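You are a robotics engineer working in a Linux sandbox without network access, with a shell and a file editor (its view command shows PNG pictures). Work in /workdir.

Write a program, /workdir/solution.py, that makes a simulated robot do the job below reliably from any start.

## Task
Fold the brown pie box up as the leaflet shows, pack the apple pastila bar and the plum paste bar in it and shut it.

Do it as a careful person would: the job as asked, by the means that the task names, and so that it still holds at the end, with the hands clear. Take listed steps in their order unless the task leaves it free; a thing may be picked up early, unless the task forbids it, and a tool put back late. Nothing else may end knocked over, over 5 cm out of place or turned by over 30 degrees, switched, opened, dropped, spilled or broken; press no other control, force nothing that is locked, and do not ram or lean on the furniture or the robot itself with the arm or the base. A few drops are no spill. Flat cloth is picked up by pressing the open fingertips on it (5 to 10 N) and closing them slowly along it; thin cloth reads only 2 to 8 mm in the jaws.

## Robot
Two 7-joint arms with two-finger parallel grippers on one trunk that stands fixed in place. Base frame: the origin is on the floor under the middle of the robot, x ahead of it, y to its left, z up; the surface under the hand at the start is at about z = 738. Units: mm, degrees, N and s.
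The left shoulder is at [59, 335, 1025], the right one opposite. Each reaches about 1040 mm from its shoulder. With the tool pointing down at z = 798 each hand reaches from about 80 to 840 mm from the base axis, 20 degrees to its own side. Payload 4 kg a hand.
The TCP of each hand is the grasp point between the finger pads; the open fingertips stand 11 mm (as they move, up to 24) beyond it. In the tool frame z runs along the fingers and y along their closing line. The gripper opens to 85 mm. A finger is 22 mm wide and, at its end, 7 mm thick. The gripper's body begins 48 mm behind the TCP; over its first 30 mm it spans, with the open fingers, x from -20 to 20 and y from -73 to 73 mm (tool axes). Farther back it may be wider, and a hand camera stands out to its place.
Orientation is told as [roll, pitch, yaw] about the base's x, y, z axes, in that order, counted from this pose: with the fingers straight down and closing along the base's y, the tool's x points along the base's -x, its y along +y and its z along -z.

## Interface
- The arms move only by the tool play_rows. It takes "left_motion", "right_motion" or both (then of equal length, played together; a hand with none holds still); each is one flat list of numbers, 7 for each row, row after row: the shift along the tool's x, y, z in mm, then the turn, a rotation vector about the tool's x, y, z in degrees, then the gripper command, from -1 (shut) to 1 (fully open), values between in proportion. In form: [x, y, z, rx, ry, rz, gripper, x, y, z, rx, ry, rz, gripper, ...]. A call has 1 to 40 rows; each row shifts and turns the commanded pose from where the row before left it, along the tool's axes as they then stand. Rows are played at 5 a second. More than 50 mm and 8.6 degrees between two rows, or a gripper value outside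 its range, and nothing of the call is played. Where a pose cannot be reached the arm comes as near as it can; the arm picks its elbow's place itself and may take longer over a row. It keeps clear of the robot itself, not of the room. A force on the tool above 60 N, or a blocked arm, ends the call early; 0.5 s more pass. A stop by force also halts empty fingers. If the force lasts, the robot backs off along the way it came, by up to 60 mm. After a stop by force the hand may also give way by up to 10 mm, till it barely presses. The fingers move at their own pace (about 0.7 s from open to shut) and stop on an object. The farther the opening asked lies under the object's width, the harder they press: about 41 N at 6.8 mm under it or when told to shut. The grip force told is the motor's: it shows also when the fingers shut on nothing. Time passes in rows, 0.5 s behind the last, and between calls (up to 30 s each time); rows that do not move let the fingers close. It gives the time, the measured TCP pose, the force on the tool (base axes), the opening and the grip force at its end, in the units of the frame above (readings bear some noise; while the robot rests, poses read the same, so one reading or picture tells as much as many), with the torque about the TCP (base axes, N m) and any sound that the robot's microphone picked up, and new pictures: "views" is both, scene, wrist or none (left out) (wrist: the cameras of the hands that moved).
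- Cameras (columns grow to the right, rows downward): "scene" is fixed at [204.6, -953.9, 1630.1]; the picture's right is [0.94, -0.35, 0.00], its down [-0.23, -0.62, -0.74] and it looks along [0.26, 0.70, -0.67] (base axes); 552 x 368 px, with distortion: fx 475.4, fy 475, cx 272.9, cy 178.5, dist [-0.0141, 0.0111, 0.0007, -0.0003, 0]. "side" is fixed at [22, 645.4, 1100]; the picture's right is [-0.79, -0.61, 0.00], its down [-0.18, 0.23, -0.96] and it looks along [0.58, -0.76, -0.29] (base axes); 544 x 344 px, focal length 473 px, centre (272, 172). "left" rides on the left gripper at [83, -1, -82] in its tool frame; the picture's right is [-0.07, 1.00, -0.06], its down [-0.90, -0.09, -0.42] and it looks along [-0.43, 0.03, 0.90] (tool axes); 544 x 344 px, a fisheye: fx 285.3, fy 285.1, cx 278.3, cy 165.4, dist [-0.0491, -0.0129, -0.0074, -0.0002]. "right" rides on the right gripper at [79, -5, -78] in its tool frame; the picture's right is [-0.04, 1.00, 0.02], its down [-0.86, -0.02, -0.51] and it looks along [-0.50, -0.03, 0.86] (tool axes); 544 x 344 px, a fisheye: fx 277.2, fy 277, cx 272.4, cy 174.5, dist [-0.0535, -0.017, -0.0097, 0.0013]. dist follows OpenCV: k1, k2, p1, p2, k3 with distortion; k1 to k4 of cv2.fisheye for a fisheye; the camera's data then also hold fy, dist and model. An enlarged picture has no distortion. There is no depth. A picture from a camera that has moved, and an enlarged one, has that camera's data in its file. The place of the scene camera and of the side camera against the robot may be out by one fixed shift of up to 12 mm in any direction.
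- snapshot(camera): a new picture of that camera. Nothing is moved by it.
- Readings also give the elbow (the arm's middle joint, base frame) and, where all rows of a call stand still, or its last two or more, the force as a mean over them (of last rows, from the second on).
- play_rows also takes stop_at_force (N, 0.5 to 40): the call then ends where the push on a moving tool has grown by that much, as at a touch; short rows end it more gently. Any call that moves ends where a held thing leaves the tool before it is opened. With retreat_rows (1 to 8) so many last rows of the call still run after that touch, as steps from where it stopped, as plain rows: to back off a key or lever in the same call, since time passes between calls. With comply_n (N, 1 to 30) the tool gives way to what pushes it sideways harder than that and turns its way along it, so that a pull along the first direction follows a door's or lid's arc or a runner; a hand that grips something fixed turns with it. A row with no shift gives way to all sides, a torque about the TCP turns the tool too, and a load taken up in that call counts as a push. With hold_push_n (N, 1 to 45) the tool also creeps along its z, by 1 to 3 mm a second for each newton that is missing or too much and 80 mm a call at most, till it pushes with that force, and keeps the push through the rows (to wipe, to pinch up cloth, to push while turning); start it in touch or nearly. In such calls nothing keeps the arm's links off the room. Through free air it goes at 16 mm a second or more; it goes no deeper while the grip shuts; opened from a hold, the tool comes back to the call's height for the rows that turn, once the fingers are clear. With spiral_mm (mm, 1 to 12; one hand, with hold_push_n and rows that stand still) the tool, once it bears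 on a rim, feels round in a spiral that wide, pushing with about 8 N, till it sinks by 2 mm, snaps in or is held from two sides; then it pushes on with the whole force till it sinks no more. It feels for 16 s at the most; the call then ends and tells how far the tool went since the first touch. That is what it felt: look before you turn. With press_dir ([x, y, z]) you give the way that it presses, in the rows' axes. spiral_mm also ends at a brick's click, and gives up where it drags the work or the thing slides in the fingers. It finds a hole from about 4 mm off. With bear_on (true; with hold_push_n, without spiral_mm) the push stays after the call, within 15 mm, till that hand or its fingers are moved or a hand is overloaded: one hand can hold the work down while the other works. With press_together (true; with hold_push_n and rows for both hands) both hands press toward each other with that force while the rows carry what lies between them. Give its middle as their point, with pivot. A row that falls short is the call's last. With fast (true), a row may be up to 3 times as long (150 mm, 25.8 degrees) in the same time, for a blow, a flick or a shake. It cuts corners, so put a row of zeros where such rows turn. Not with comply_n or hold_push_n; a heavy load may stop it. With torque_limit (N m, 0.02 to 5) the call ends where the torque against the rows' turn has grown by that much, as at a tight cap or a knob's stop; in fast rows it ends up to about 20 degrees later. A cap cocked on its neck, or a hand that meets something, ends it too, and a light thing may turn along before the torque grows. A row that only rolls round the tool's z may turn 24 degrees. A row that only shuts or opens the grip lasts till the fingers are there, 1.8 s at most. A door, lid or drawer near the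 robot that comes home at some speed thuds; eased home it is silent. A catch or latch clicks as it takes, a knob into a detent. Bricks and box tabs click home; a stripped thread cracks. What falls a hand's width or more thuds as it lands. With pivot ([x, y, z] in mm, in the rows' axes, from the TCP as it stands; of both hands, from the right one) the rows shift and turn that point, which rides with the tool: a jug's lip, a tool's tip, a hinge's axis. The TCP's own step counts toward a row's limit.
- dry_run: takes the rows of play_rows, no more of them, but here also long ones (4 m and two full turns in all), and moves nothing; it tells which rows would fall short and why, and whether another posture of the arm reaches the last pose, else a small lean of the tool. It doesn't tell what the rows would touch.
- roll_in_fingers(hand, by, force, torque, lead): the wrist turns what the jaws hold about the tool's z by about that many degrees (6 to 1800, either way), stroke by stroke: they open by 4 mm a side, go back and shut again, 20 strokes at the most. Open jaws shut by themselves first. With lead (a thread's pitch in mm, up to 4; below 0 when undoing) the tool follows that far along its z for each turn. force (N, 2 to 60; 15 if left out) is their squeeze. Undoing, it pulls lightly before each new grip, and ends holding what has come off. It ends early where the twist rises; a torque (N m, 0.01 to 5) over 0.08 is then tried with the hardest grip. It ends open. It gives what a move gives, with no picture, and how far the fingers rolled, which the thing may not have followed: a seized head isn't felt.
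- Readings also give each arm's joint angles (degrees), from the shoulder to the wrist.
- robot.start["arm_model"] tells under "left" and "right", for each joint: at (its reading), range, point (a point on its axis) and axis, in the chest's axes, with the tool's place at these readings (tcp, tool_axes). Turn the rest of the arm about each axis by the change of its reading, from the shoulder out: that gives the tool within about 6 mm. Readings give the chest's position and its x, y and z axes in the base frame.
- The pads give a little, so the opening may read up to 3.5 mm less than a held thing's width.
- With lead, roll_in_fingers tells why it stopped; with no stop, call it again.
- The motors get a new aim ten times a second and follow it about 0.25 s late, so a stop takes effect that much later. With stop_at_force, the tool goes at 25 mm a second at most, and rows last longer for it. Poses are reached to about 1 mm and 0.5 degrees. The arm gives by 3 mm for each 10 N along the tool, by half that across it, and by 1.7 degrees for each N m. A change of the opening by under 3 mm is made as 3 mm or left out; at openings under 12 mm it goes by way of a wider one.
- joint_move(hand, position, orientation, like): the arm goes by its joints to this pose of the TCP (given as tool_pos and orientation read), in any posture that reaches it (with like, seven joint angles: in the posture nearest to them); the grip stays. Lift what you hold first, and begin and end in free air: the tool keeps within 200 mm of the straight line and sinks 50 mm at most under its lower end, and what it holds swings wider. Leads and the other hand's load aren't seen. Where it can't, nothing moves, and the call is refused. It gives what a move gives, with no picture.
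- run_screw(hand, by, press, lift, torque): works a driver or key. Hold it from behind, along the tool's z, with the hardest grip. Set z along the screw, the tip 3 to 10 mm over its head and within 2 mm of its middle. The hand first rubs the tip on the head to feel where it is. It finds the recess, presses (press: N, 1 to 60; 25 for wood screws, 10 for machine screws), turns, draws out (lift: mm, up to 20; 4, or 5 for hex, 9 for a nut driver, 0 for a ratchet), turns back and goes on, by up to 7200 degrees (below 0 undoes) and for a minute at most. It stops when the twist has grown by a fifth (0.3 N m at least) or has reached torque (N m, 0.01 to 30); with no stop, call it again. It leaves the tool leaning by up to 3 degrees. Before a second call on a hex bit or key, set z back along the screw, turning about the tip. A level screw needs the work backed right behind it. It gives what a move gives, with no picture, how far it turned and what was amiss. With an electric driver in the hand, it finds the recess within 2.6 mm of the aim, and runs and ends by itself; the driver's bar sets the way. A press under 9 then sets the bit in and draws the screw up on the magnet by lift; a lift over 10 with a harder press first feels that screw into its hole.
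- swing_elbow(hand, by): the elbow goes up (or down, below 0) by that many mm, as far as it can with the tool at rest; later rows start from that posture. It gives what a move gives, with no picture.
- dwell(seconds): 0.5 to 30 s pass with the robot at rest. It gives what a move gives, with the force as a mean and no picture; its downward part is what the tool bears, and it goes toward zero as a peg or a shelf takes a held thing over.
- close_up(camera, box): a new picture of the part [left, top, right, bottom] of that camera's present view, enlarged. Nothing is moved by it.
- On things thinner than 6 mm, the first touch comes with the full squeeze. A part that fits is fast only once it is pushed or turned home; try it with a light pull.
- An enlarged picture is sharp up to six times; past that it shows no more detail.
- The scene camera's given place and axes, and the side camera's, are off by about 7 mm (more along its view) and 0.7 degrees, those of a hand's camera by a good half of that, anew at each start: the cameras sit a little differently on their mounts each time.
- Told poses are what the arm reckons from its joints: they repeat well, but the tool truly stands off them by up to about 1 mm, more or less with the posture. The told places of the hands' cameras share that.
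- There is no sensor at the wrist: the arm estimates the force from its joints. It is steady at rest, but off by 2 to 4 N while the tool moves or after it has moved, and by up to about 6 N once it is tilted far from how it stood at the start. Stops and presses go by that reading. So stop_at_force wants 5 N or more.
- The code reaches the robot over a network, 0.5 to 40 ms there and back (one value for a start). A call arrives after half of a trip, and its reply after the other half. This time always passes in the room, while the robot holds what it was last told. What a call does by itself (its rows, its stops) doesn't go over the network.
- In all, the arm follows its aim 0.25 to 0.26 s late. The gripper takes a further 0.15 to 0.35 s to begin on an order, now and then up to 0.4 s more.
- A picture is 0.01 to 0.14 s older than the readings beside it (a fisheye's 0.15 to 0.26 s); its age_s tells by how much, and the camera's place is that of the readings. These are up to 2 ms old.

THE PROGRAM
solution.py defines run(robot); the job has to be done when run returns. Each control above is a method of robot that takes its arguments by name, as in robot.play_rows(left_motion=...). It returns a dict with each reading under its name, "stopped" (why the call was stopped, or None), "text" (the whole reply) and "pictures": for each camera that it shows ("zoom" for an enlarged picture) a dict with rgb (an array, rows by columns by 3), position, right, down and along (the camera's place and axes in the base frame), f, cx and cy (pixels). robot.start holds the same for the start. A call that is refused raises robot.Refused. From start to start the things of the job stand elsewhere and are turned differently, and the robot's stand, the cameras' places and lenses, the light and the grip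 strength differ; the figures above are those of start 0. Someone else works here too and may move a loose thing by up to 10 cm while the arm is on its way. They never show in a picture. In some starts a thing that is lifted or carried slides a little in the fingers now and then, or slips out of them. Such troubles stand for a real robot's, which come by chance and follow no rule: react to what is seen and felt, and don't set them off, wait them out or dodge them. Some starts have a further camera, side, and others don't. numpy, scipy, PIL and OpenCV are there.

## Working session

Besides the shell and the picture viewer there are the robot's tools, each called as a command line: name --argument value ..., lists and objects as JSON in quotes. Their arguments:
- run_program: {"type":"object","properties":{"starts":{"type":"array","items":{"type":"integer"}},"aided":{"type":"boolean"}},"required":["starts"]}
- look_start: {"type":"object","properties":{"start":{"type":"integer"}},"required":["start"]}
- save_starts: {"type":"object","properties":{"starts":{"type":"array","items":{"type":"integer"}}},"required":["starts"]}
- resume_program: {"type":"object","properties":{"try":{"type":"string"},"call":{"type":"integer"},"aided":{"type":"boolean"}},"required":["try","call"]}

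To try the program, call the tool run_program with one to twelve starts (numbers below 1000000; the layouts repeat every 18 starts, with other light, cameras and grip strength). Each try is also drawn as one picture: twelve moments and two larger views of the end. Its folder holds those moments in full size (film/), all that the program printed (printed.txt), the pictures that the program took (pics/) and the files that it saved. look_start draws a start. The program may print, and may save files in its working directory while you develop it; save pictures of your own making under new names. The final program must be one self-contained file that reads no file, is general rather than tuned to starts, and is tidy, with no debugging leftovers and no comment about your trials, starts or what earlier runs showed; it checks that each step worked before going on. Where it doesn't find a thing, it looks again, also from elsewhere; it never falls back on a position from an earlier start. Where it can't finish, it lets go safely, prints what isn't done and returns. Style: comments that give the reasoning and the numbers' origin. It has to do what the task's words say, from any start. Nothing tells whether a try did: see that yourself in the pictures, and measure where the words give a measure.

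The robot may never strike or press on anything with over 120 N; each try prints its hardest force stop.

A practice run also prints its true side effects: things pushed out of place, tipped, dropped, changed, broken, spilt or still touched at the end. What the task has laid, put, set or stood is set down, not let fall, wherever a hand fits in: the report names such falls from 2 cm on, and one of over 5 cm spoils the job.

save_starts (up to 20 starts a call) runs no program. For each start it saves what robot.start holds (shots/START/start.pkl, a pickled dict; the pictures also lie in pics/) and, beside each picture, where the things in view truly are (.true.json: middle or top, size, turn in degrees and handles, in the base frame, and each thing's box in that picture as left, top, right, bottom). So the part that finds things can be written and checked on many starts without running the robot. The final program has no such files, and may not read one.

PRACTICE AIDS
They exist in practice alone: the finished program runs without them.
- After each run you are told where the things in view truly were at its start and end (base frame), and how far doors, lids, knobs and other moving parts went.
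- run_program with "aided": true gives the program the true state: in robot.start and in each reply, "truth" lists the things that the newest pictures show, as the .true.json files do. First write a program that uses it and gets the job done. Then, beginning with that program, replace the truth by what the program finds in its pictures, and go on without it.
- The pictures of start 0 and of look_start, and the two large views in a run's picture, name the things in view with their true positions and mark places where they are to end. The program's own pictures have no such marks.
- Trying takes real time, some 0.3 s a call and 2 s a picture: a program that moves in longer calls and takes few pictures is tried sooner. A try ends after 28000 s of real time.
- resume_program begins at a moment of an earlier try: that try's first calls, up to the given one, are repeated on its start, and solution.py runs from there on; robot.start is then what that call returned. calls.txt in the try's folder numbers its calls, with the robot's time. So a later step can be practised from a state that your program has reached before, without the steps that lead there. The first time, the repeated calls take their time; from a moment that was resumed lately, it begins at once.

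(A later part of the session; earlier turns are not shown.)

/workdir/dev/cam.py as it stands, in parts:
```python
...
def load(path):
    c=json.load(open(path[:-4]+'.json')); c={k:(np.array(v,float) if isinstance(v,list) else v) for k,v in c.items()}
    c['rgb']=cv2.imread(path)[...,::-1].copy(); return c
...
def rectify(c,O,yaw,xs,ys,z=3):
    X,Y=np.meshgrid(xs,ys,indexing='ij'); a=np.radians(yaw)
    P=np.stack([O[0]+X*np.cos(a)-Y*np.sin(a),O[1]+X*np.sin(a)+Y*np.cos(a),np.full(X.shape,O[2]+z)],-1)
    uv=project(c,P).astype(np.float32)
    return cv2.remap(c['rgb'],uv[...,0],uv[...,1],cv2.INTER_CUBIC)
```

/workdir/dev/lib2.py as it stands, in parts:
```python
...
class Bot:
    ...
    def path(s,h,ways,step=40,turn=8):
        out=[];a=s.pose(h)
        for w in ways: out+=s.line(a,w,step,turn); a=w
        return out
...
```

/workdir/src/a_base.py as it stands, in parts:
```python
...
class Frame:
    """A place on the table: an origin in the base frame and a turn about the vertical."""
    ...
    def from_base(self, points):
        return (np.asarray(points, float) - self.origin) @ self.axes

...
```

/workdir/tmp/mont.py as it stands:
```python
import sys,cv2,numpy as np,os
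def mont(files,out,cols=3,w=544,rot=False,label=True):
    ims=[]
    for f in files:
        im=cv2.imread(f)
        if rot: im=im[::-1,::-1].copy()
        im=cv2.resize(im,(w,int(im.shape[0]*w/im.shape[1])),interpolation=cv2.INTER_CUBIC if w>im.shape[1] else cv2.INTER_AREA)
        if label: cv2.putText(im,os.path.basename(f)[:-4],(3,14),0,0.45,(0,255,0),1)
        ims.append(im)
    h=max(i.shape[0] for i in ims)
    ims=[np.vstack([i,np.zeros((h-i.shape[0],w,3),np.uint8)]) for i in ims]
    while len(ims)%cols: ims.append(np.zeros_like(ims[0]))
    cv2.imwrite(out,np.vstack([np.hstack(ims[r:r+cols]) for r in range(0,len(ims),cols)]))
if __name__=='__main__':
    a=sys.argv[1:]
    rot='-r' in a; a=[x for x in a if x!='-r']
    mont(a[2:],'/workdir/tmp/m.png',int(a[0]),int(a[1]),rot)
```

run_program --starts '[6,7,8,10,11,13]' --aided true

```text
start 6: the program ran to its end; ended at 53 s after 14 calls; force stops 0; side effects: none; picture: runs/046_start6/film.png
truly, at the start (base frame, mm): brown pie box middle [443.0, -267.0, 739.0], turned 167.0 degrees; apple pastila bar middle [410.0, 18.0, 756.0], turned -79.0 degrees; brown pie box inside top [443.0, -269.0, 740.0], turned 167.0 degrees; plum paste bar middle [493.0, 55.0, 756.0], turned -77.0 degrees; brown pie box left back ear middle [521.0, -396.0, 739.0], turned to 0.0 degrees (shut 90.0, open 0.0); pie box leaflet middle [701.0, -343.0, 870.0], turned -105.0 degrees; brown pie box back wall middle [419.0, -375.0, 739.0], turned to -0.0 degrees (shut 90.0, open 0.0); brown pie box left side middle [545.0, -289.0, 739.0], turned to -0.0 degrees (shut 90.0, open 0.0); brown pie box left lid wing middle [486.0, -502.0, 739.0], turned to 0.0 degrees (shut 90.0, open 0.0); brown pie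 box lid middle [396.0, -478.0, 739.0], turned to 0.0 degrees (shut 90.0, open 0.0); brown pie box right back ear middle [318.0, -351.0, 739.0], turned to 0.0 degrees (shut 90.0, open 0.0); brown pie box left front ear middle [569.0, -182.0, 739.0], turned to -0.0 degrees (shut 90.0, open 0.0); sweets board middle [450.0, 27.0, 743.0], turned 3.0 degrees; brown pie box right lid wing middle [305.0, -461.0, 739.0], turned to 0.0 degrees (shut 90.0, open 0.0); brown pie box lid flap middle [374.0, -576.0, 739.0], turned to 0.0 degrees (shut 90.0, open 0.0); brown pie box right side middle [342.0, -244.0, 739.0], turned to -0.0 degrees (shut 90.0, open 0.0)
truly, at the end (base frame, mm): brown pie box middle [443.0, -267.0, 739.0], turned 167.0 degrees; apple pastila bar middle [410.0, 18.0, 756.0], turned -79.0 degrees; brown pie box inside top [443.0, -269.0, 740.0], turned 167.0 degrees; plum paste bar middle [493.0, 55.0, 756.0], turned -77.0 degrees; sweets board middle [450.0, 27.0, 743.0], turned 3.0 degrees; brown pie box inner wall middle [481.0, -99.0, 739.0], turned to -0.0 degrees (shut 90.0, open 0.0); brown pie box wall top middle [474.0, -129.0, 739.0], turned to -0.0 degrees (shut 90.0, open 0.0); brown pie box front wall middle [468.0, -158.0, 739.0], turned to 0.0 degrees (shut 90.0, open 0.0); brown pie box right front ear middle [366.0, -137.0, 739.0], turned to 0.0 degrees (shut 90.0, open 0.0); brown pie box left front ear middle [569.0, -182.0, 739.0], turned to 0.0 degrees (shut 90.0, open 0.0); brown pie box lid middle [396.0, -478.0, 739.0], turned to 0.0 degrees (shut 90.0, open 0.0); brown pie box left lid wing middle [486.0, -502.0, 739.0], turned to 0.0 degrees (shut 90.0, open 0.0); brown pie box back wall middle [419.0, -375.0, 739.0], turned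 to -0.0 degrees (shut 90.0, open 0.0); brown pie box lid flap middle [374.0, -576.0, 739.0], turned to -0.0 degrees (shut 90.0, open 0.0); brown pie box left back ear middle [521.0, -396.0, 739.0], turned to 0.0 degrees (shut 90.0, open 0.0); brown pie box right lid wing middle [305.0, -461.0, 739.0], turned to 0.0 degrees (shut 90.0, open 0.0)
truly, parts that move: brown pie box left back ear turns from 90 (shut) to 0 (open) degrees: 0 at the start, 0 to 0 on the way, 0 at the end; brown pie box back wall turns from 90 (shut) to 0 (open) degrees: -0 at the start, -0 to -0 on the way, -0 at the end; brown pie box left side turns from 90 (shut) to 0 (open) degrees: -0 at the start, -0 to -0 on the way, 0 at the end; brown pie box left lid wing turns from 90 (shut) to 0 (open) degrees: 0 at the start, 0 to 0 on the way, 0 at the end; brown pie box lid turns from 90 (shut) to 0 (open) degrees: 0 at the start, 0 to 0 on the way, 0 at the end; brown pie box right back ear turns from 90 (shut) to 0 (open) degrees: 0 at the start, 0 to 0 on the way, 0 at the end; brown pie box left front ear turns from 90 (shut) to 0 (open) degrees: -0 at the start, -0 to -0 on the way, 0 at the end; brown pie box right lid wing turns from 90 (shut) to 0 (open) degrees: 0 at the start, 0 to 0 on the way, 0 at the end
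2.5

start 7: the program ran to its end; ended at 54 s after 14 calls; force stops 0; side effects: none; picture: runs/046_start7/film.png
truly, at the start (base frame, mm): brown pie box middle [484.0, -354.0, 737.0], turned 171.0 degrees; apple pastila bar middle [504.0, 49.0, 755.0], turned 75.0 degrees; brown pie box inside top [484.0, -355.0, 739.0], turned 171.0 degrees; plum paste bar middle [583.0, 68.0, 755.0], turned 74.0 degrees; brown pie box back wall middle [469.0, -456.0, 737.0], turned to -0.0 degrees (shut 90.0, open 0.0); brown pie box right back ear middle [362.0, -440.0, 737.0], turned to 0.0 degrees (shut 90.0, open 0.0); brown pie box lid middle [454.0, -553.0, 737.0], turned to 0.0 degrees (shut 90.0, open 0.0); brown pie box right side middle [377.0, -337.0, 737.0], turned to -0.0 degrees (shut 90.0, open 0.0); brown pie box left back ear middle [576.0, -472.0, 737.0], turned to 0.0 degrees (shut 90.0, open 0.0); brown pie box right lid wing middle [357.0, -542.0, 737.0], turned to 0.0 degrees (shut 90.0, open 0.0); brown pie box left side middle [592.0, -370.0, 737.0], turned to -0.0 degrees (shut 90.0, open 0.0); brown pie box left lid wing middle [550.0, -571.0, 737.0], turned to 0.0 degrees (shut 90.0, open 0.0); brown pie box front wall middle [500.0, -251.0, 737.0], turned to -0.0 degrees (shut 90.0, open 0.0); brown pie box lid flap middle [440.0, -646.0, 737.0], turned to 0.0 degrees (shut 90.0, open 0.0); brown pie box right front ear middle [393.0, -233.0, 737.0], turned to -0.0 degrees (shut 90.0, open 0.0); brown pie box wall top middle [504.0, -222.0, 737.0], turned to -0.0 degrees (shut 90.0, open 0.0)
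truly, at the end (base frame, mm): brown pie box middle [484.0, -354.0, 737.0], turned 171.0 degrees; apple pastila bar middle [504.0, 49.0, 755.0], turned 75.0 degrees; brown pie box inside top [484.0, -355.0, 739.0], turned 171.0 degrees; plum paste bar middle [583.0, 68.0, 755.0], turned 74.0 degrees; sweets board middle [551.0, 56.0, 742.0], turned 178.0 degrees; brown pie box back wall middle [469.0, -456.0, 737.0], turned to -0.0 degrees (shut 90.0, open 0.0); brown pie box inner wall middle [508.0, -194.0, 737.0], turned to -0.0 degrees (shut 90.0, open 0.0); brown pie box lid middle [454.0, -553.0, 737.0], turned to 0.0 degrees (shut 90.0, open 0.0); brown pie box right back ear middle [362.0, -440.0, 737.0], turned to 0.0 degrees (shut 90.0, open 0.0); brown pie box right lid wing middle [357.0, -542.0, 737.0], turned to 0.0 degrees (shut 90.0, open 0.0); brown pie box wall top middle [504.0, -222.0, 737.0], turned to -0.0 degrees (shut 90.0, open 0.0); brown pie box left back ear middle [576.0, -472.0, 737.0], turned to 0.0 degrees (shut 90.0, open 0.0); brown pie box left lid wing middle [550.0, -571.0, 737.0], turned to 0.0 degrees (shut 90.0, open 0.0); brown pie box right side middle [377.0, -337.0, 737.0], turned to 0.0 degrees (shut 90.0, open 0.0); brown pie box lid flap middle [440.0, -646.0, 737.0], turned to -0.0 degrees (shut 90.0, open 0.0); brown pie box left side middle [592.0, -370.0, 737.0], turned to 0.0 degrees (shut 90.0, open 0.0)
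truly, parts that move: brown pie box back wall turns from 90 (shut) to 0 (open) degrees: -0 at the start, -0 to -0 on the way, -0 at the end; brown pie box right back ear turns from 90 (shut) to 0 (open) degrees: 0 at the start, 0 to 0 on the way, 0 at the end; brown pie box lid turns from 90 (shut) to 0 (open) degrees: 0 at the start, 0 to 0 on the way, 0 at the end; brown pie box right side turns from 90 (shut) to 0 (open) degrees: -0 at the start, -0 to -0 on the way, 0 at the end; brown pie box left back ear turns from 90 (shut) to 0 (open) degrees: 0 at the start, 0 to 0 on the way, 0 at the end; brown pie box right lid wing turns from 90 (shut) to 0 (open) degrees: 0 at the start, 0 to 0 on the way, 0 at the end; brown pie box left side turns from 90 (shut) to 0 (open) degrees: -0 at the start, -0 to -0 on the way, 0 at the end; brown pie box left lid wing turns from 90 (shut) to 0 (open) degrees: 0 at the start, 0 to 0 on the way, 0 at the end
2.5

start 8: the program ran to its end; ended at 52 s after 14 calls; force stops 0; side effects: none; picture: runs/046_start8/film.png
truly, at the start (base frame, mm): brown pie box middle [518.0, -302.0, 733.0], turned 167.0 degrees; apple pastila bar middle [575.0, 62.0, 751.0], turned 170.0 degrees; brown pie box inside top [517.0, -304.0, 734.0], turned 167.0 degrees; plum paste bar middle [577.0, -4.0, 751.0], turned -4.0 degrees; brown pie box left back ear middle [599.0, -423.0, 733.0], turned to 0.0 degrees (shut 90.0, open 0.0); brown pie box back wall middle [495.0, -399.0, 733.0], turned to -0.0 degrees (shut 90.0, open 0.0); brown pie box left lid wing middle [566.0, -515.0, 733.0], turned to 0.0 degrees (shut 90.0, open 0.0); brown pie box left side middle [621.0, -326.0, 733.0], turned to -0.0 degrees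 (shut 90.0, open 0.0); brown pie box lid middle [474.0, -491.0, 733.0], turned to 0.0 degrees (shut 90.0, open 0.0); pie box leaflet middle [803.0, -320.0, 864.0], turned -80.0 degrees; brown pie box right back ear middle [392.0, -375.0, 733.0], turned to 0.0 degrees (shut 90.0, open 0.0); brown pie box right lid wing middle [381.0, -472.0, 733.0], turned to 0.0 degrees (shut 90.0, open 0.0); brown pie box lid flap middle [454.0, -578.0, 733.0], turned to 0.0 degrees (shut 90.0, open 0.0); brown pie box right side middle [414.0, -278.0, 733.0], turned to -0.0 degrees (shut 90.0, open 0.0); brown pie box left front ear middle [643.0, -229.0, 733.0], turned to -0.0 degrees (shut 90.0, open 0.0); brown pie box front wall middle [540.0, -206.0, 733.0], turned to -0.0 degrees (shut 90.0, open 0.0)
truly, at the end (base frame, mm): brown pie box middle [518.0, -302.0, 733.0], turned 167.0 degrees; apple pastila bar middle [575.0, 62.0, 751.0], turned 170.0 degrees; brown pie box inside top [517.0, -304.0, 734.0], turned 167.0 degrees; plum paste bar middle [577.0, -4.0, 751.0], turned -4.0 degrees; sweets board middle [580.0, 48.0, 738.0], turned -100.0 degrees; brown pie box inner wall middle [553.0, -149.0, 733.0], turned to -0.0 degrees (shut 90.0, open 0.0); brown pie box wall top middle [547.0, -177.0, 733.0], turned to -0.0 degrees (shut 90.0, open 0.0); brown pie box front wall middle [540.0, -206.0, 733.0], turned to 0.0 degrees (shut 90.0, open 0.0); brown pie box right front ear middle [437.0, -181.0, 733.0], turned to -0.0 degrees (shut 90.0, open 0.0); brown pie box left front ear middle [643.0, -229.0, 733.0], turned to -0.0 degrees (shut 90.0, open 0.0); brown pie box lid middle [474.0, -491.0, 733.0], turned to 0.0 degrees (shut 90.0, open 0.0); brown pie box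 right lid wing middle [381.0, -472.0, 733.0], turned to 0.0 degrees (shut 90.0, open 0.0); brown pie box lid flap middle [454.0, -578.0, 733.0], turned to -0.0 degrees (shut 90.0, open 0.0); brown pie box back wall middle [495.0, -399.0, 733.0], turned to -0.0 degrees (shut 90.0, open 0.0); brown pie box right back ear middle [392.0, -375.0, 733.0], turned to 0.0 degrees (shut 90.0, open 0.0); brown pie box left lid wing middle [566.0, -515.0, 733.0], turned to 0.0 degrees (shut 90.0, open 0.0)
truly, parts that move: brown pie box left back ear turns from 90 (shut) to 0 (open) degrees: 0 at the start, 0 to 0 on the way, 0 at the end; brown pie box back wall turns from 90 (shut) to 0 (open) degrees: -0 at the start, -0 to -0 on the way, -0 at the end; brown pie box left lid wing turns from 90 (shut) to 0 (open) degrees: 0 at the start, 0 to 0 on the way, 0 at the end; brown pie box left side turns from 90 (shut) to 0 (open) degrees: -0 at the start, -0 to -0 on the way, 0 at the end; brown pie box lid turns from 90 (shut) to 0 (open) degrees: 0 at the start, 0 to 0 on the way, 0 at the end; brown pie box right back ear turns from 90 (shut) to 0 (open) degrees: 0 at the start, 0 to 0 on the way, 0 at the end; brown pie box right lid wing turns from 90 (shut) to 0 (open) degrees: 0 at the start, 0 to 0 on the way, 0 at the end; brown pie box lid flap turns from 90 (shut) to 0 (open) degrees: 0 at the start, 0 to 0 on the way, -0 at the end
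2.6

start 10: the program ran to its end; ended at 53 s after 14 calls; force stops 0; side effects: none; picture: runs/046_start10/film.png
truly, at the start (base frame, mm): brown pie box middle [566.0, -242.0, 739.0], turned -169.0 degrees; apple pastila bar middle [437.0, 100.0, 756.0], turned 84.0 degrees; brown pie box inside top [566.0, -244.0, 740.0], turned -169.0 degrees; plum paste bar middle [523.0, 112.0, 756.0], turned 97.0 degrees; brown pie box back wall middle [586.0, -346.0, 739.0], turned to -0.0 degrees (shut 90.0, open 0.0); brown pie box right back ear middle [477.0, -365.0, 739.0], turned to 0.0 degrees (shut 90.0, open 0.0); brown pie box lid middle [605.0, -445.0, 739.0], turned to 0.0 degrees (shut 90.0, open 0.0); brown pie box right side middle [457.0, -264.0, 739.0], turned to -0.0 degrees (shut 90.0, open 0.0); brown pie box right lid wing middle [508.0, -467.0, 739.0], turned to 0.0 degrees (shut 90.0, open 0.0); brown pie box left back ear middle [694.0, -322.0, 739.0], turned to 0.0 degrees (shut 90.0, open 0.0); brown pie box left side middle [675.0, -221.0, 739.0], turned to -0.0 degrees (shut 90.0, open 0.0); brown pie box left lid wing middle [704.0, -429.0, 739.0], turned to 0.0 degrees (shut 90.0, open 0.0); sweets board middle [486.0, 105.0, 743.0], turned 173.0 degrees; brown pie box front wall middle [545.0, -139.0, 739.0], turned to -0.0 degrees (shut 90.0, open 0.0); brown pie box lid flap middle [624.0, -539.0, 739.0], turned to 0.0 degrees (shut 90.0, open 0.0); brown pie box right front ear middle [437.0, -161.0, 739.0], turned to -0.0 degrees (shut 90.0, open 0.0)
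truly, at the end (base frame, mm): brown pie box middle [566.0, -243.0, 739.0], turned -169.0 degrees; apple pastila bar middle [437.0, 100.0, 756.0], turned 84.0 degrees; brown pie box inside top [566.0, -244.0, 741.0], turned -169.0 degrees; plum paste bar middle [523.0, 112.0, 756.0], turned 97.0 degrees; sweets board middle [486.0, 105.0, 743.0], turned 173.0 degrees; brown pie box inner wall middle [533.0, -77.0, 739.0], turned to -0.0 degrees (shut 90.0, open 0.0); brown pie box wall top middle [539.0, -108.0, 739.0], turned to -0.0 degrees (shut 90.0, open 0.0); brown pie box front wall middle [546.0, -139.0, 739.0], turned to 0.0 degrees (shut 90.0, open 0.0); brown pie box left front ear middle [654.0, -118.0, 739.0], turned to 0.0 degrees (shut 90.0, open 0.0); brown pie box right lid wing middle [508.0, -467.0, 739.0], turned to 0.0 degrees (shut 90.0, open 0.0); brown pie box right front ear middle [437.0, -161.0, 739.0], turned to 0.0 degrees (shut 90.0, open 0.0); brown pie box right back ear middle [477.0, -365.0, 739.0], turned to 0.0 degrees (shut 90.0, open 0.0); brown pie box lid middle [605.0, -445.0, 739.0], turned to 0.0 degrees (shut 90.0, open 0.0); brown pie box lid flap middle [624.0, -539.0, 739.0], turned to 0.0 degrees (shut 90.0, open 0.0); brown pie box back wall middle [586.0, -346.0, 739.0], turned to -0.0 degrees (shut 90.0, open 0.0); brown pie box right side middle [457.0, -264.0, 739.0], turned to 0.0 degrees (shut 90.0, open 0.0)
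truly, parts that move: brown pie box back wall turns from 90 (shut) to 0 (open) degrees: -0 at the start, -0 to -0 on the way, -0 at the end; brown pie box right back ear turns from 90 (shut) to 0 (open) degrees: 0 at the start, 0 to 0 on the way, 0 at the end; brown pie box lid turns from 90 (shut) to 0 (open) degrees: 0 at the start, 0 to 0 on the way, 0 at the end; brown pie box right side turns from 90 (shut) to 0 (open) degrees: -0 at the start, -0 to -0 on the way, 0 at the end; brown pie box right lid wing turns from 90 (shut) to 0 (open) degrees: 0 at the start, 0 to 0 on the way, 0 at the end; brown pie box left back ear turns from 90 (shut) to 0 (open) degrees: 0 at the start, 0 to 0 on the way, 0 at the end; brown pie box left side turns from 90 (shut) to 0 (open) degrees: -0 at the start, -0 to -0 on the way, 0 at the end; brown pie box left lid wing turns from 90 (shut) to 0 (open) degrees: 0 at the start, 0 to 0 on the way, 0 at the end
3.2

start 11: the program ran to its end; ended at 55 s after 14 calls; force stops 0; side effects: none; picture: runs/046_start11/film.png
truly, at the start (base frame, mm): brown pie box middle [439.0, -225.0, 738.0], turned 171.0 degrees; apple pastila bar middle [596.0, 134.0, 755.0], turned -102.0 degrees; brown pie box inside top [439.0, -226.0, 739.0], turned 171.0 degrees; plum paste bar middle [671.0, 180.0, 755.0], turned 88.0 degrees; brown pie box left side middle [544.0, -242.0, 738.0], turned to -0.0 degrees (shut 90.0, open 0.0); brown pie box back wall middle [423.0, -323.0, 738.0], turned to -0.0 degrees (shut 90.0, open 0.0); brown pie box left back ear middle [528.0, -337.0, 738.0], turned to 0.0 degrees (shut 90.0, open 0.0); brown pie box front wall middle [455.0, -126.0, 738.0], turned to -0.0 degrees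 (shut 90.0, open 0.0); brown pie box left front ear middle [559.0, -145.0, 738.0], turned to -0.0 degrees (shut 90.0, open 0.0); brown pie box right side middle [334.0, -208.0, 738.0], turned to -0.0 degrees (shut 90.0, open 0.0); brown pie box wall top middle [460.0, -95.0, 738.0], turned to -0.0 degrees (shut 90.0, open 0.0); brown pie box right back ear middle [319.0, -303.0, 738.0], turned to 0.0 degrees (shut 90.0, open 0.0); brown pie box lid middle [408.0, -416.0, 738.0], turned to -0.0 degrees (shut 90.0, open 0.0); brown pie box left lid wing middle [501.0, -434.0, 738.0], turned to 0.0 degrees (shut 90.0, open 0.0); brown pie box inner wall middle [465.0, -64.0, 738.0], turned to -0.0 degrees (shut 90.0, open 0.0); brown pie box right front ear middle [350.0, -111.0, 738.0], turned to -0.0 degrees (shut 90.0, open 0.0)
truly, at the end (base frame, mm): brown pie box middle [439.0, -225.0, 738.0], turned 171.0 degrees; apple pastila bar middle [596.0, 134.0, 755.0], turned -102.0 degrees; brown pie box inside top [439.0, -226.0, 739.0], turned 171.0 degrees; plum paste bar middle [671.0, 180.0, 755.0], turned 88.0 degrees; sweets board middle [633.0, 161.0, 742.0], turned -178.0 degrees; brown pie box lid flap middle [394.0, -504.0, 738.0], turned to -0.0 degrees (shut 90.0, open 0.0); brown pie box lid middle [408.0, -416.0, 738.0], turned to -0.0 degrees (shut 90.0, open 0.0); brown pie box left lid wing middle [501.0, -434.0, 738.0], turned to 0.0 degrees (shut 90.0, open 0.0); brown pie box right lid wing middle [314.0, -404.0, 738.0], turned to 0.0 degrees (shut 90.0, open 0.0); brown pie box back wall middle [423.0, -323.0, 738.0], turned to 0.0 degrees (shut 90.0, open 0.0); brown pie box left back ear middle [528.0, -337.0, 738.0], turned to 0.0 degrees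 (shut 90.0, open 0.0); brown pie box inner wall middle [465.0, -64.0, 738.0], turned to -0.0 degrees (shut 90.0, open 0.0); brown pie box right back ear middle [319.0, -303.0, 738.0], turned to 0.0 degrees (shut 90.0, open 0.0); brown pie box left front ear middle [559.0, -145.0, 738.0], turned to -0.0 degrees (shut 90.0, open 0.0); brown pie box wall top middle [460.0, -95.0, 738.0], turned to -0.0 degrees (shut 90.0, open 0.0); orange t-shirt middle [543.0, -716.0, 768.0], its own corners (two of the hem, then the upper outer ends) [[542.0, -795.0, 738.0], [538.0, -723.0, 738.0], [644.0, -674.0, 737.0], [462.0, -765.0, 737.0]], the middle of its top edge [571.0, -634.0, 741.0], 21% lying open
truly, parts that move: brown pie box left side turns from 90 (shut) to 0 (open) degrees: -0 at the start, -0 to -0 on the way, 0 at the end; brown pie box back wall turns from 90 (shut) to 0 (open) degrees: -0 at the start, -0 to -0 on the way, 0 at the end; brown pie box left back ear turns from 90 (shut) to 0 (open) degrees: 0 at the start, 0 to 0 on the way, 0 at the end; brown pie box front wall turns from 90 (shut) to 0 (open) degrees: -0 at the start, -0 to -0 on the way, -0 at the end; brown pie box left front ear turns from 90 (shut) to 0 (open) degrees: -0 at the start, -0 to -0 on the way, -0 at the end; brown pie box right side turns from 90 (shut) to 0 (open) degrees: -0 at the start, -0 to -0 on the way, 0 at the end; brown pie box wall top turns from 90 (shut) to 0 (open) degrees: -0 at the start, -0 to -0 on the way, -0 at the end; brown pie box right back ear turns from 90 (shut) to 0 (open) degrees: 0 at the start, 0 to 0 on the way, 0 at the end
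2.8

start 13: the program ran to its end; ended at 52 s after 14 calls; force stops 0; side effects: none; picture: runs/046_start13/film.png
truly, at the start (base frame, mm): brown pie box middle [580.0, -178.0, 732.0], turned 175.0 degrees; apple pastila bar middle [453.0, 117.0, 750.0], turned -24.0 degrees; brown pie box inside top [580.0, -180.0, 733.0], turned 175.0 degrees; plum paste bar middle [504.0, 201.0, 750.0], turned -17.0 degrees; sweets board middle [475.0, 161.0, 736.0], turned -116.0 degrees; brown pie box right back ear middle [466.0, -274.0, 732.0], turned to 0.0 degrees (shut 90.0, open 0.0); brown pie box right side middle [476.0, -168.0, 732.0], turned to -0.0 degrees (shut 90.0, open 0.0); brown pie box back wall middle [570.0, -285.0, 732.0], turned to -0.0 degrees (shut 90.0, open 0.0); brown pie box inner wall middle [595.0, -15.0, 732.0], turned to -0.0 degrees (shut 90.0, open 0.0); brown pie box right lid wing middle [467.0, -381.0, 732.0], turned to 0.0 degrees (shut 90.0, open 0.0); brown pie box wall top middle [593.0, -43.0, 732.0], turned to -0.0 degrees (shut 90.0, open 0.0); brown pie box lid middle [561.0, -386.0, 732.0], turned to 0.0 degrees (shut 90.0, open 0.0); brown pie box right front ear middle [486.0, -59.0, 732.0], turned to -0.0 degrees (shut 90.0, open 0.0); brown pie box front wall middle [590.0, -71.0, 732.0], turned to -0.0 degrees (shut 90.0, open 0.0); brown pie box left back ear middle [674.0, -294.0, 732.0], turned to 0.0 degrees (shut 90.0, open 0.0); brown pie box left side middle [685.0, -187.0, 732.0], turned to -0.0 degrees (shut 90.0, open 0.0)
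truly, at the end (base frame, mm): brown pie box middle [580.0, -178.0, 732.0], turned 175.0 degrees; apple pastila bar middle [453.0, 117.0, 750.0], turned -24.0 degrees; brown pie box inside top [580.0, -180.0, 733.0], turned 175.0 degrees; plum paste bar middle [504.0, 201.0, 750.0], turned -17.0 degrees; sweets board middle [475.0, 161.0, 736.0], turned -116.0 degrees; brown pie box inner wall middle [596.0, -15.0, 732.0], turned to -0.0 degrees (shut 90.0, open 0.0); brown pie box wall top middle [593.0, -43.0, 732.0], turned to -0.0 degrees (shut 90.0, open 0.0); brown pie box right front ear middle [486.0, -59.0, 732.0], turned to 0.0 degrees (shut 90.0, open 0.0); brown pie box front wall middle [590.0, -71.0, 732.0], turned to 0.0 degrees (shut 90.0, open 0.0); brown pie box right lid wing middle [467.0, -381.0, 732.0], turned to 0.0 degrees (shut 90.0, open 0.0); brown pie box lid flap middle [552.0, -483.0, 732.0], turned to 0.0 degrees (shut 90.0, open 0.0); brown pie box lid middle [561.0, -386.0, 732.0], turned to 0.0 degrees (shut 90.0, open 0.0); brown pie box left front ear middle [695.0, -79.0, 732.0], turned to 0.0 degrees (shut 90.0, open 0.0); orange t-shirt middle [572.0, -682.0, 762.0], its own corners (two of the hem, then the upper outer ends) [[574.0, -761.0, 732.0], [568.0, -689.0, 732.0], [672.0, -636.0, 731.0], [493.0, -734.0, 731.0]], the middle of its top edge [597.0, -599.0, 735.0], 21% lying open; brown pie box right back ear middle [466.0, -274.0, 732.0], turned to 0.0 degrees (shut 90.0, open 0.0); brown pie box left lid wing middle [654.0, -398.0, 732.0], turned to 0.0 degrees (shut 90.0, open 0.0)
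truly, parts that move: brown pie box right back ear turns from 90 (shut) to 0 (open) degrees: 0 at the start, 0 to 0 on the way, 0 at the end; brown pie box right side turns from 90 (shut) to 0 (open) degrees: -0 at the start, -0 to -0 on the way, 0 at the end; brown pie box back wall turns from 90 (shut) to 0 (open) degrees: -0 at the start, -0 to -0 on the way, -0 at the end; brown pie box inner wall turns from 90 (shut) to 0 (open) degrees: -0 at the start, -0 to -0 on the way, -0 at the end; brown pie box right lid wing turns from 90 (shut) to 0 (open) degrees: 0 at the start, 0 to 0 on the way, 0 at the end; brown pie box wall top turns from 90 (shut) to 0 (open) degrees: -0 at the start, -0 to -0 on the way, -0 at the end; brown pie box lid turns from 90 (shut) to 0 (open) degrees: 0 at the start, 0 to 0 on the way, 0 at the end; brown pie box right front ear turns from 90 (shut) to 0 (open) degrees: -0 at the start, -0 to -0 on the way, 0 at the end
2.9
```

```bash
cd /workdir; python3 tmp/mont.py 3 430 $(ls runs/046_start8/pics/*.png | grep -v 000_)
```

```text
(no output)
```

View /workdir/tmp/m.png

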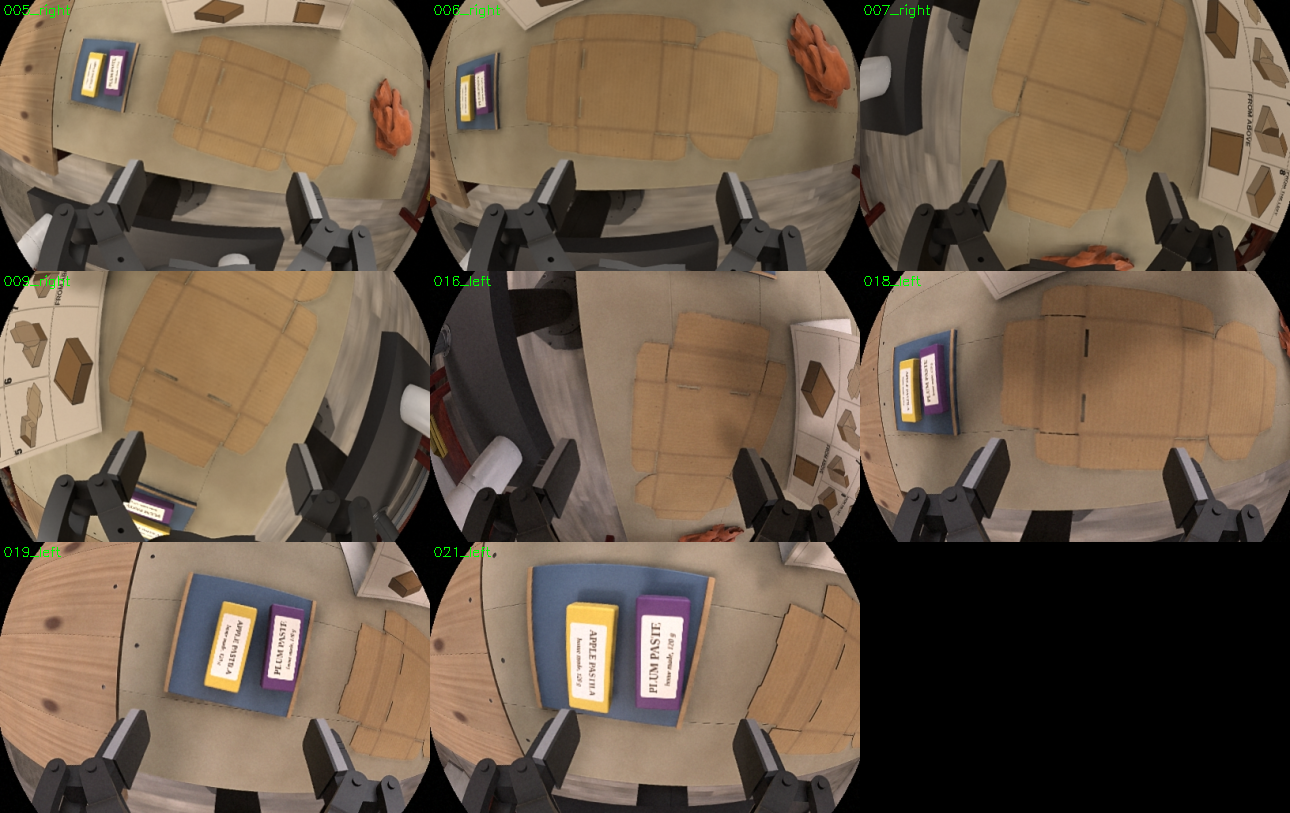

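```bash
cd /workdir; cat > tmp/sv.py <<'E'
import pickle,glob,numpy as np,cv2
S={int(f.split('start')[1].split('/')[0]):pickle.load(open(f,'rb')) for f in sorted(glob.glob('/workdir/runs/04[56]*/survey.pkl'))}
def sheet(ims,cols,name='m'):
    ims=list(ims)
    while len(ims)%cols: ims.append(ims[0]*0)
    cv2.imwrite(f'/workdir/tmp/{name}.png',np.vstack([np.hstack(ims[i:i+cols]) for i in range(0,len(ims),cols)])[...,::-1])
E
python3 -c "
import sys; sys.path.insert(0,'tmp')
from sv import *
sheet([cv2.putText(S[k]['views'][0]['rgb'][:270,50:494].copy(),str(k),(5,20),0,.7,(0,255,0),2) for k in S],3)
"
```

```text
(no output)
```

View /workdir/tmp/m.png

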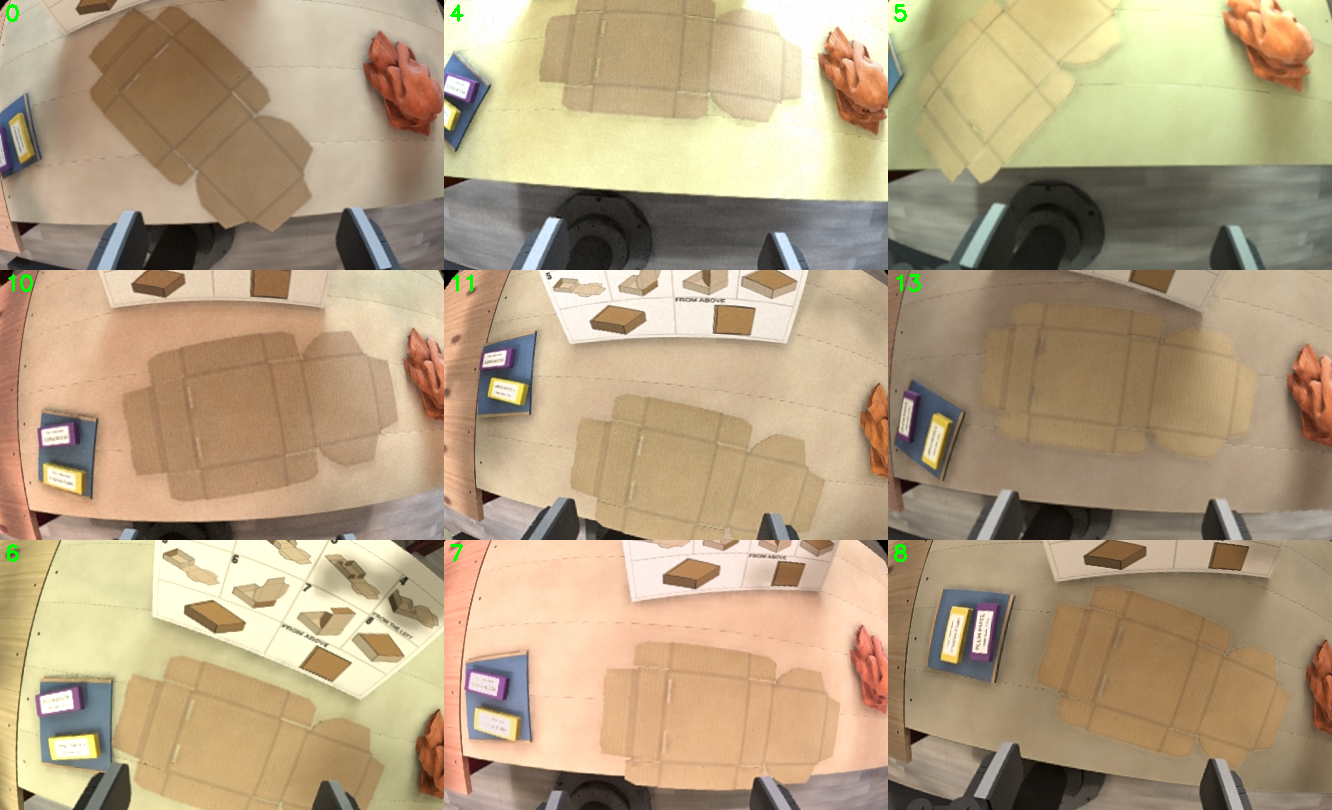

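```bash
cd /workdir; python3 -c "
import sys; sys.path[:0]=['tmp','src']
from sv import *
from a_base import *
for k,D in S.items():
    T=D['truth']; b=T['brown pie box']; g=lambda n,f='centre':np.array(T['brown pie box '+n][f])
    d=g('inner wall')-g('lid flap'); yaw=np.degrees(np.arctan2(d[1],d[0]))-90
    F=Frame(*b['centre'][:2],0,yaw); W,L=b['size'][:2]; c=lambda n,f='centre':F.from_base(g(n,f))
    H=(c('wall top','pivot')[1]-c('lid','pivot')[1]-L)/2
    print(k,W,L,'H%.1f'%H,'side%.1f'%(c('left side')[0]-c('right side')[0]-W-H),'top%.1f'%(c('inner wall','pivot')[1]-c('wall top','pivot')[1]),'iw-H %.1f'%(2*(c('inner wall')[1]-c('inner wall','pivot')[1])-H),'L-lid %.1f'%(L-c('lid','pivot')[1]+c('lid flap','pivot')[1]),'H-FL %.1f'%(H-2*(c('lid flap','pivot')[1]-c('lid flap')[1])),'wingh %.1f'%(W/2-(c('left lid wing','pivot')[0]-c('right lid wing','pivot')[0])/2),'wingd-H %.1f'%(c('left lid wing')[0]-c('right lid wing')[0]-(W-11)-H),'wing s %.1f'%(c('lid','pivot')[1]-c('left lid wing')[1]-(L-13)/2),T['brown pie box inside']['size'])
"; python3 -c "
import sys; sys.path[:0]=['tmp','dev']
from sv import *; from cam import *
ims=[]
for k in (4,5):
    D=S[k]; b=D['truth']['brown pie box']; ims.append(rectify(D['views'][1],[*b['centre'][:2],D['z']],b['yaw']-180,np.arange(160,-160,-.5),np.arange(230,-370,-.5)))
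sheet(ims,1)
"
```

```text
0 143.0 155.0 H52.0 side1.1 top6.4 iw-H 0.3 L-lid 10.6 H-FL 9.5 wingh 4.6 wingd-H -10.6 wing s 4.5 [116.0, 118.0]
4 141.0 150.0 H49.5 side0.5 top7.0 iw-H -1.5 L-lid 10.0 H-FL 9.5 wingh 4.0 wingd-H -10.5 wing s 4.2 [114.0, 113.0]
5 168.0 143.0 H54.3 side1.0 top7.2 iw-H -0.5 L-lid 10.5 H-FL 8.9 wingh 4.3 wingd-H -10.0 wing s 4.9 [142.0, 106.0]
10 164.0 154.0 H56.9 side1.3 top7.1 iw-H -1.6 L-lid 10.2 H-FL 7.9 wingh 4.0 wingd-H -10.3 wing s 5.3 [138.0, 117.0]
11 155.0 142.0 H56.2 side1.6 top7.1 iw-H 0.4 L-lid 9.2 H-FL 9.8 wingh 4.5 wingd-H -10.8 wing s 5.4 [129.0, 105.0]
13 159.0 164.0 H50.1 side0.8 top7.0 iw-H -1.7 L-lid 9.4 H-FL 9.9 wingh 4.2 wingd-H -10.3 wing s 5.1 [133.0, 128.0]
6 153.0 167.0 H54.3 side0.6 top6.3 iw-H 1.0 L-lid 10.3 H-FL 9.2 wingh 4.3 wingd-H -10.7 wing s 5.6 [126.0, 130.0]
7 165.0 155.0 H51.5 side1.0 top7.1 iw-H -1.1 L-lid 9.5 H-FL 8.8 wingh 4.2 wingd-H -10.3 wing s 5.4 [138.0, 119.0]
8 159.0 146.0 H51.8 side1.7 top7.3 iw-H -0.8 L-lid 9.7 H-FL 8.6 wingh 4.5 wingd-H -9.9 wing s 4.9 [133.0, 109.0]
```

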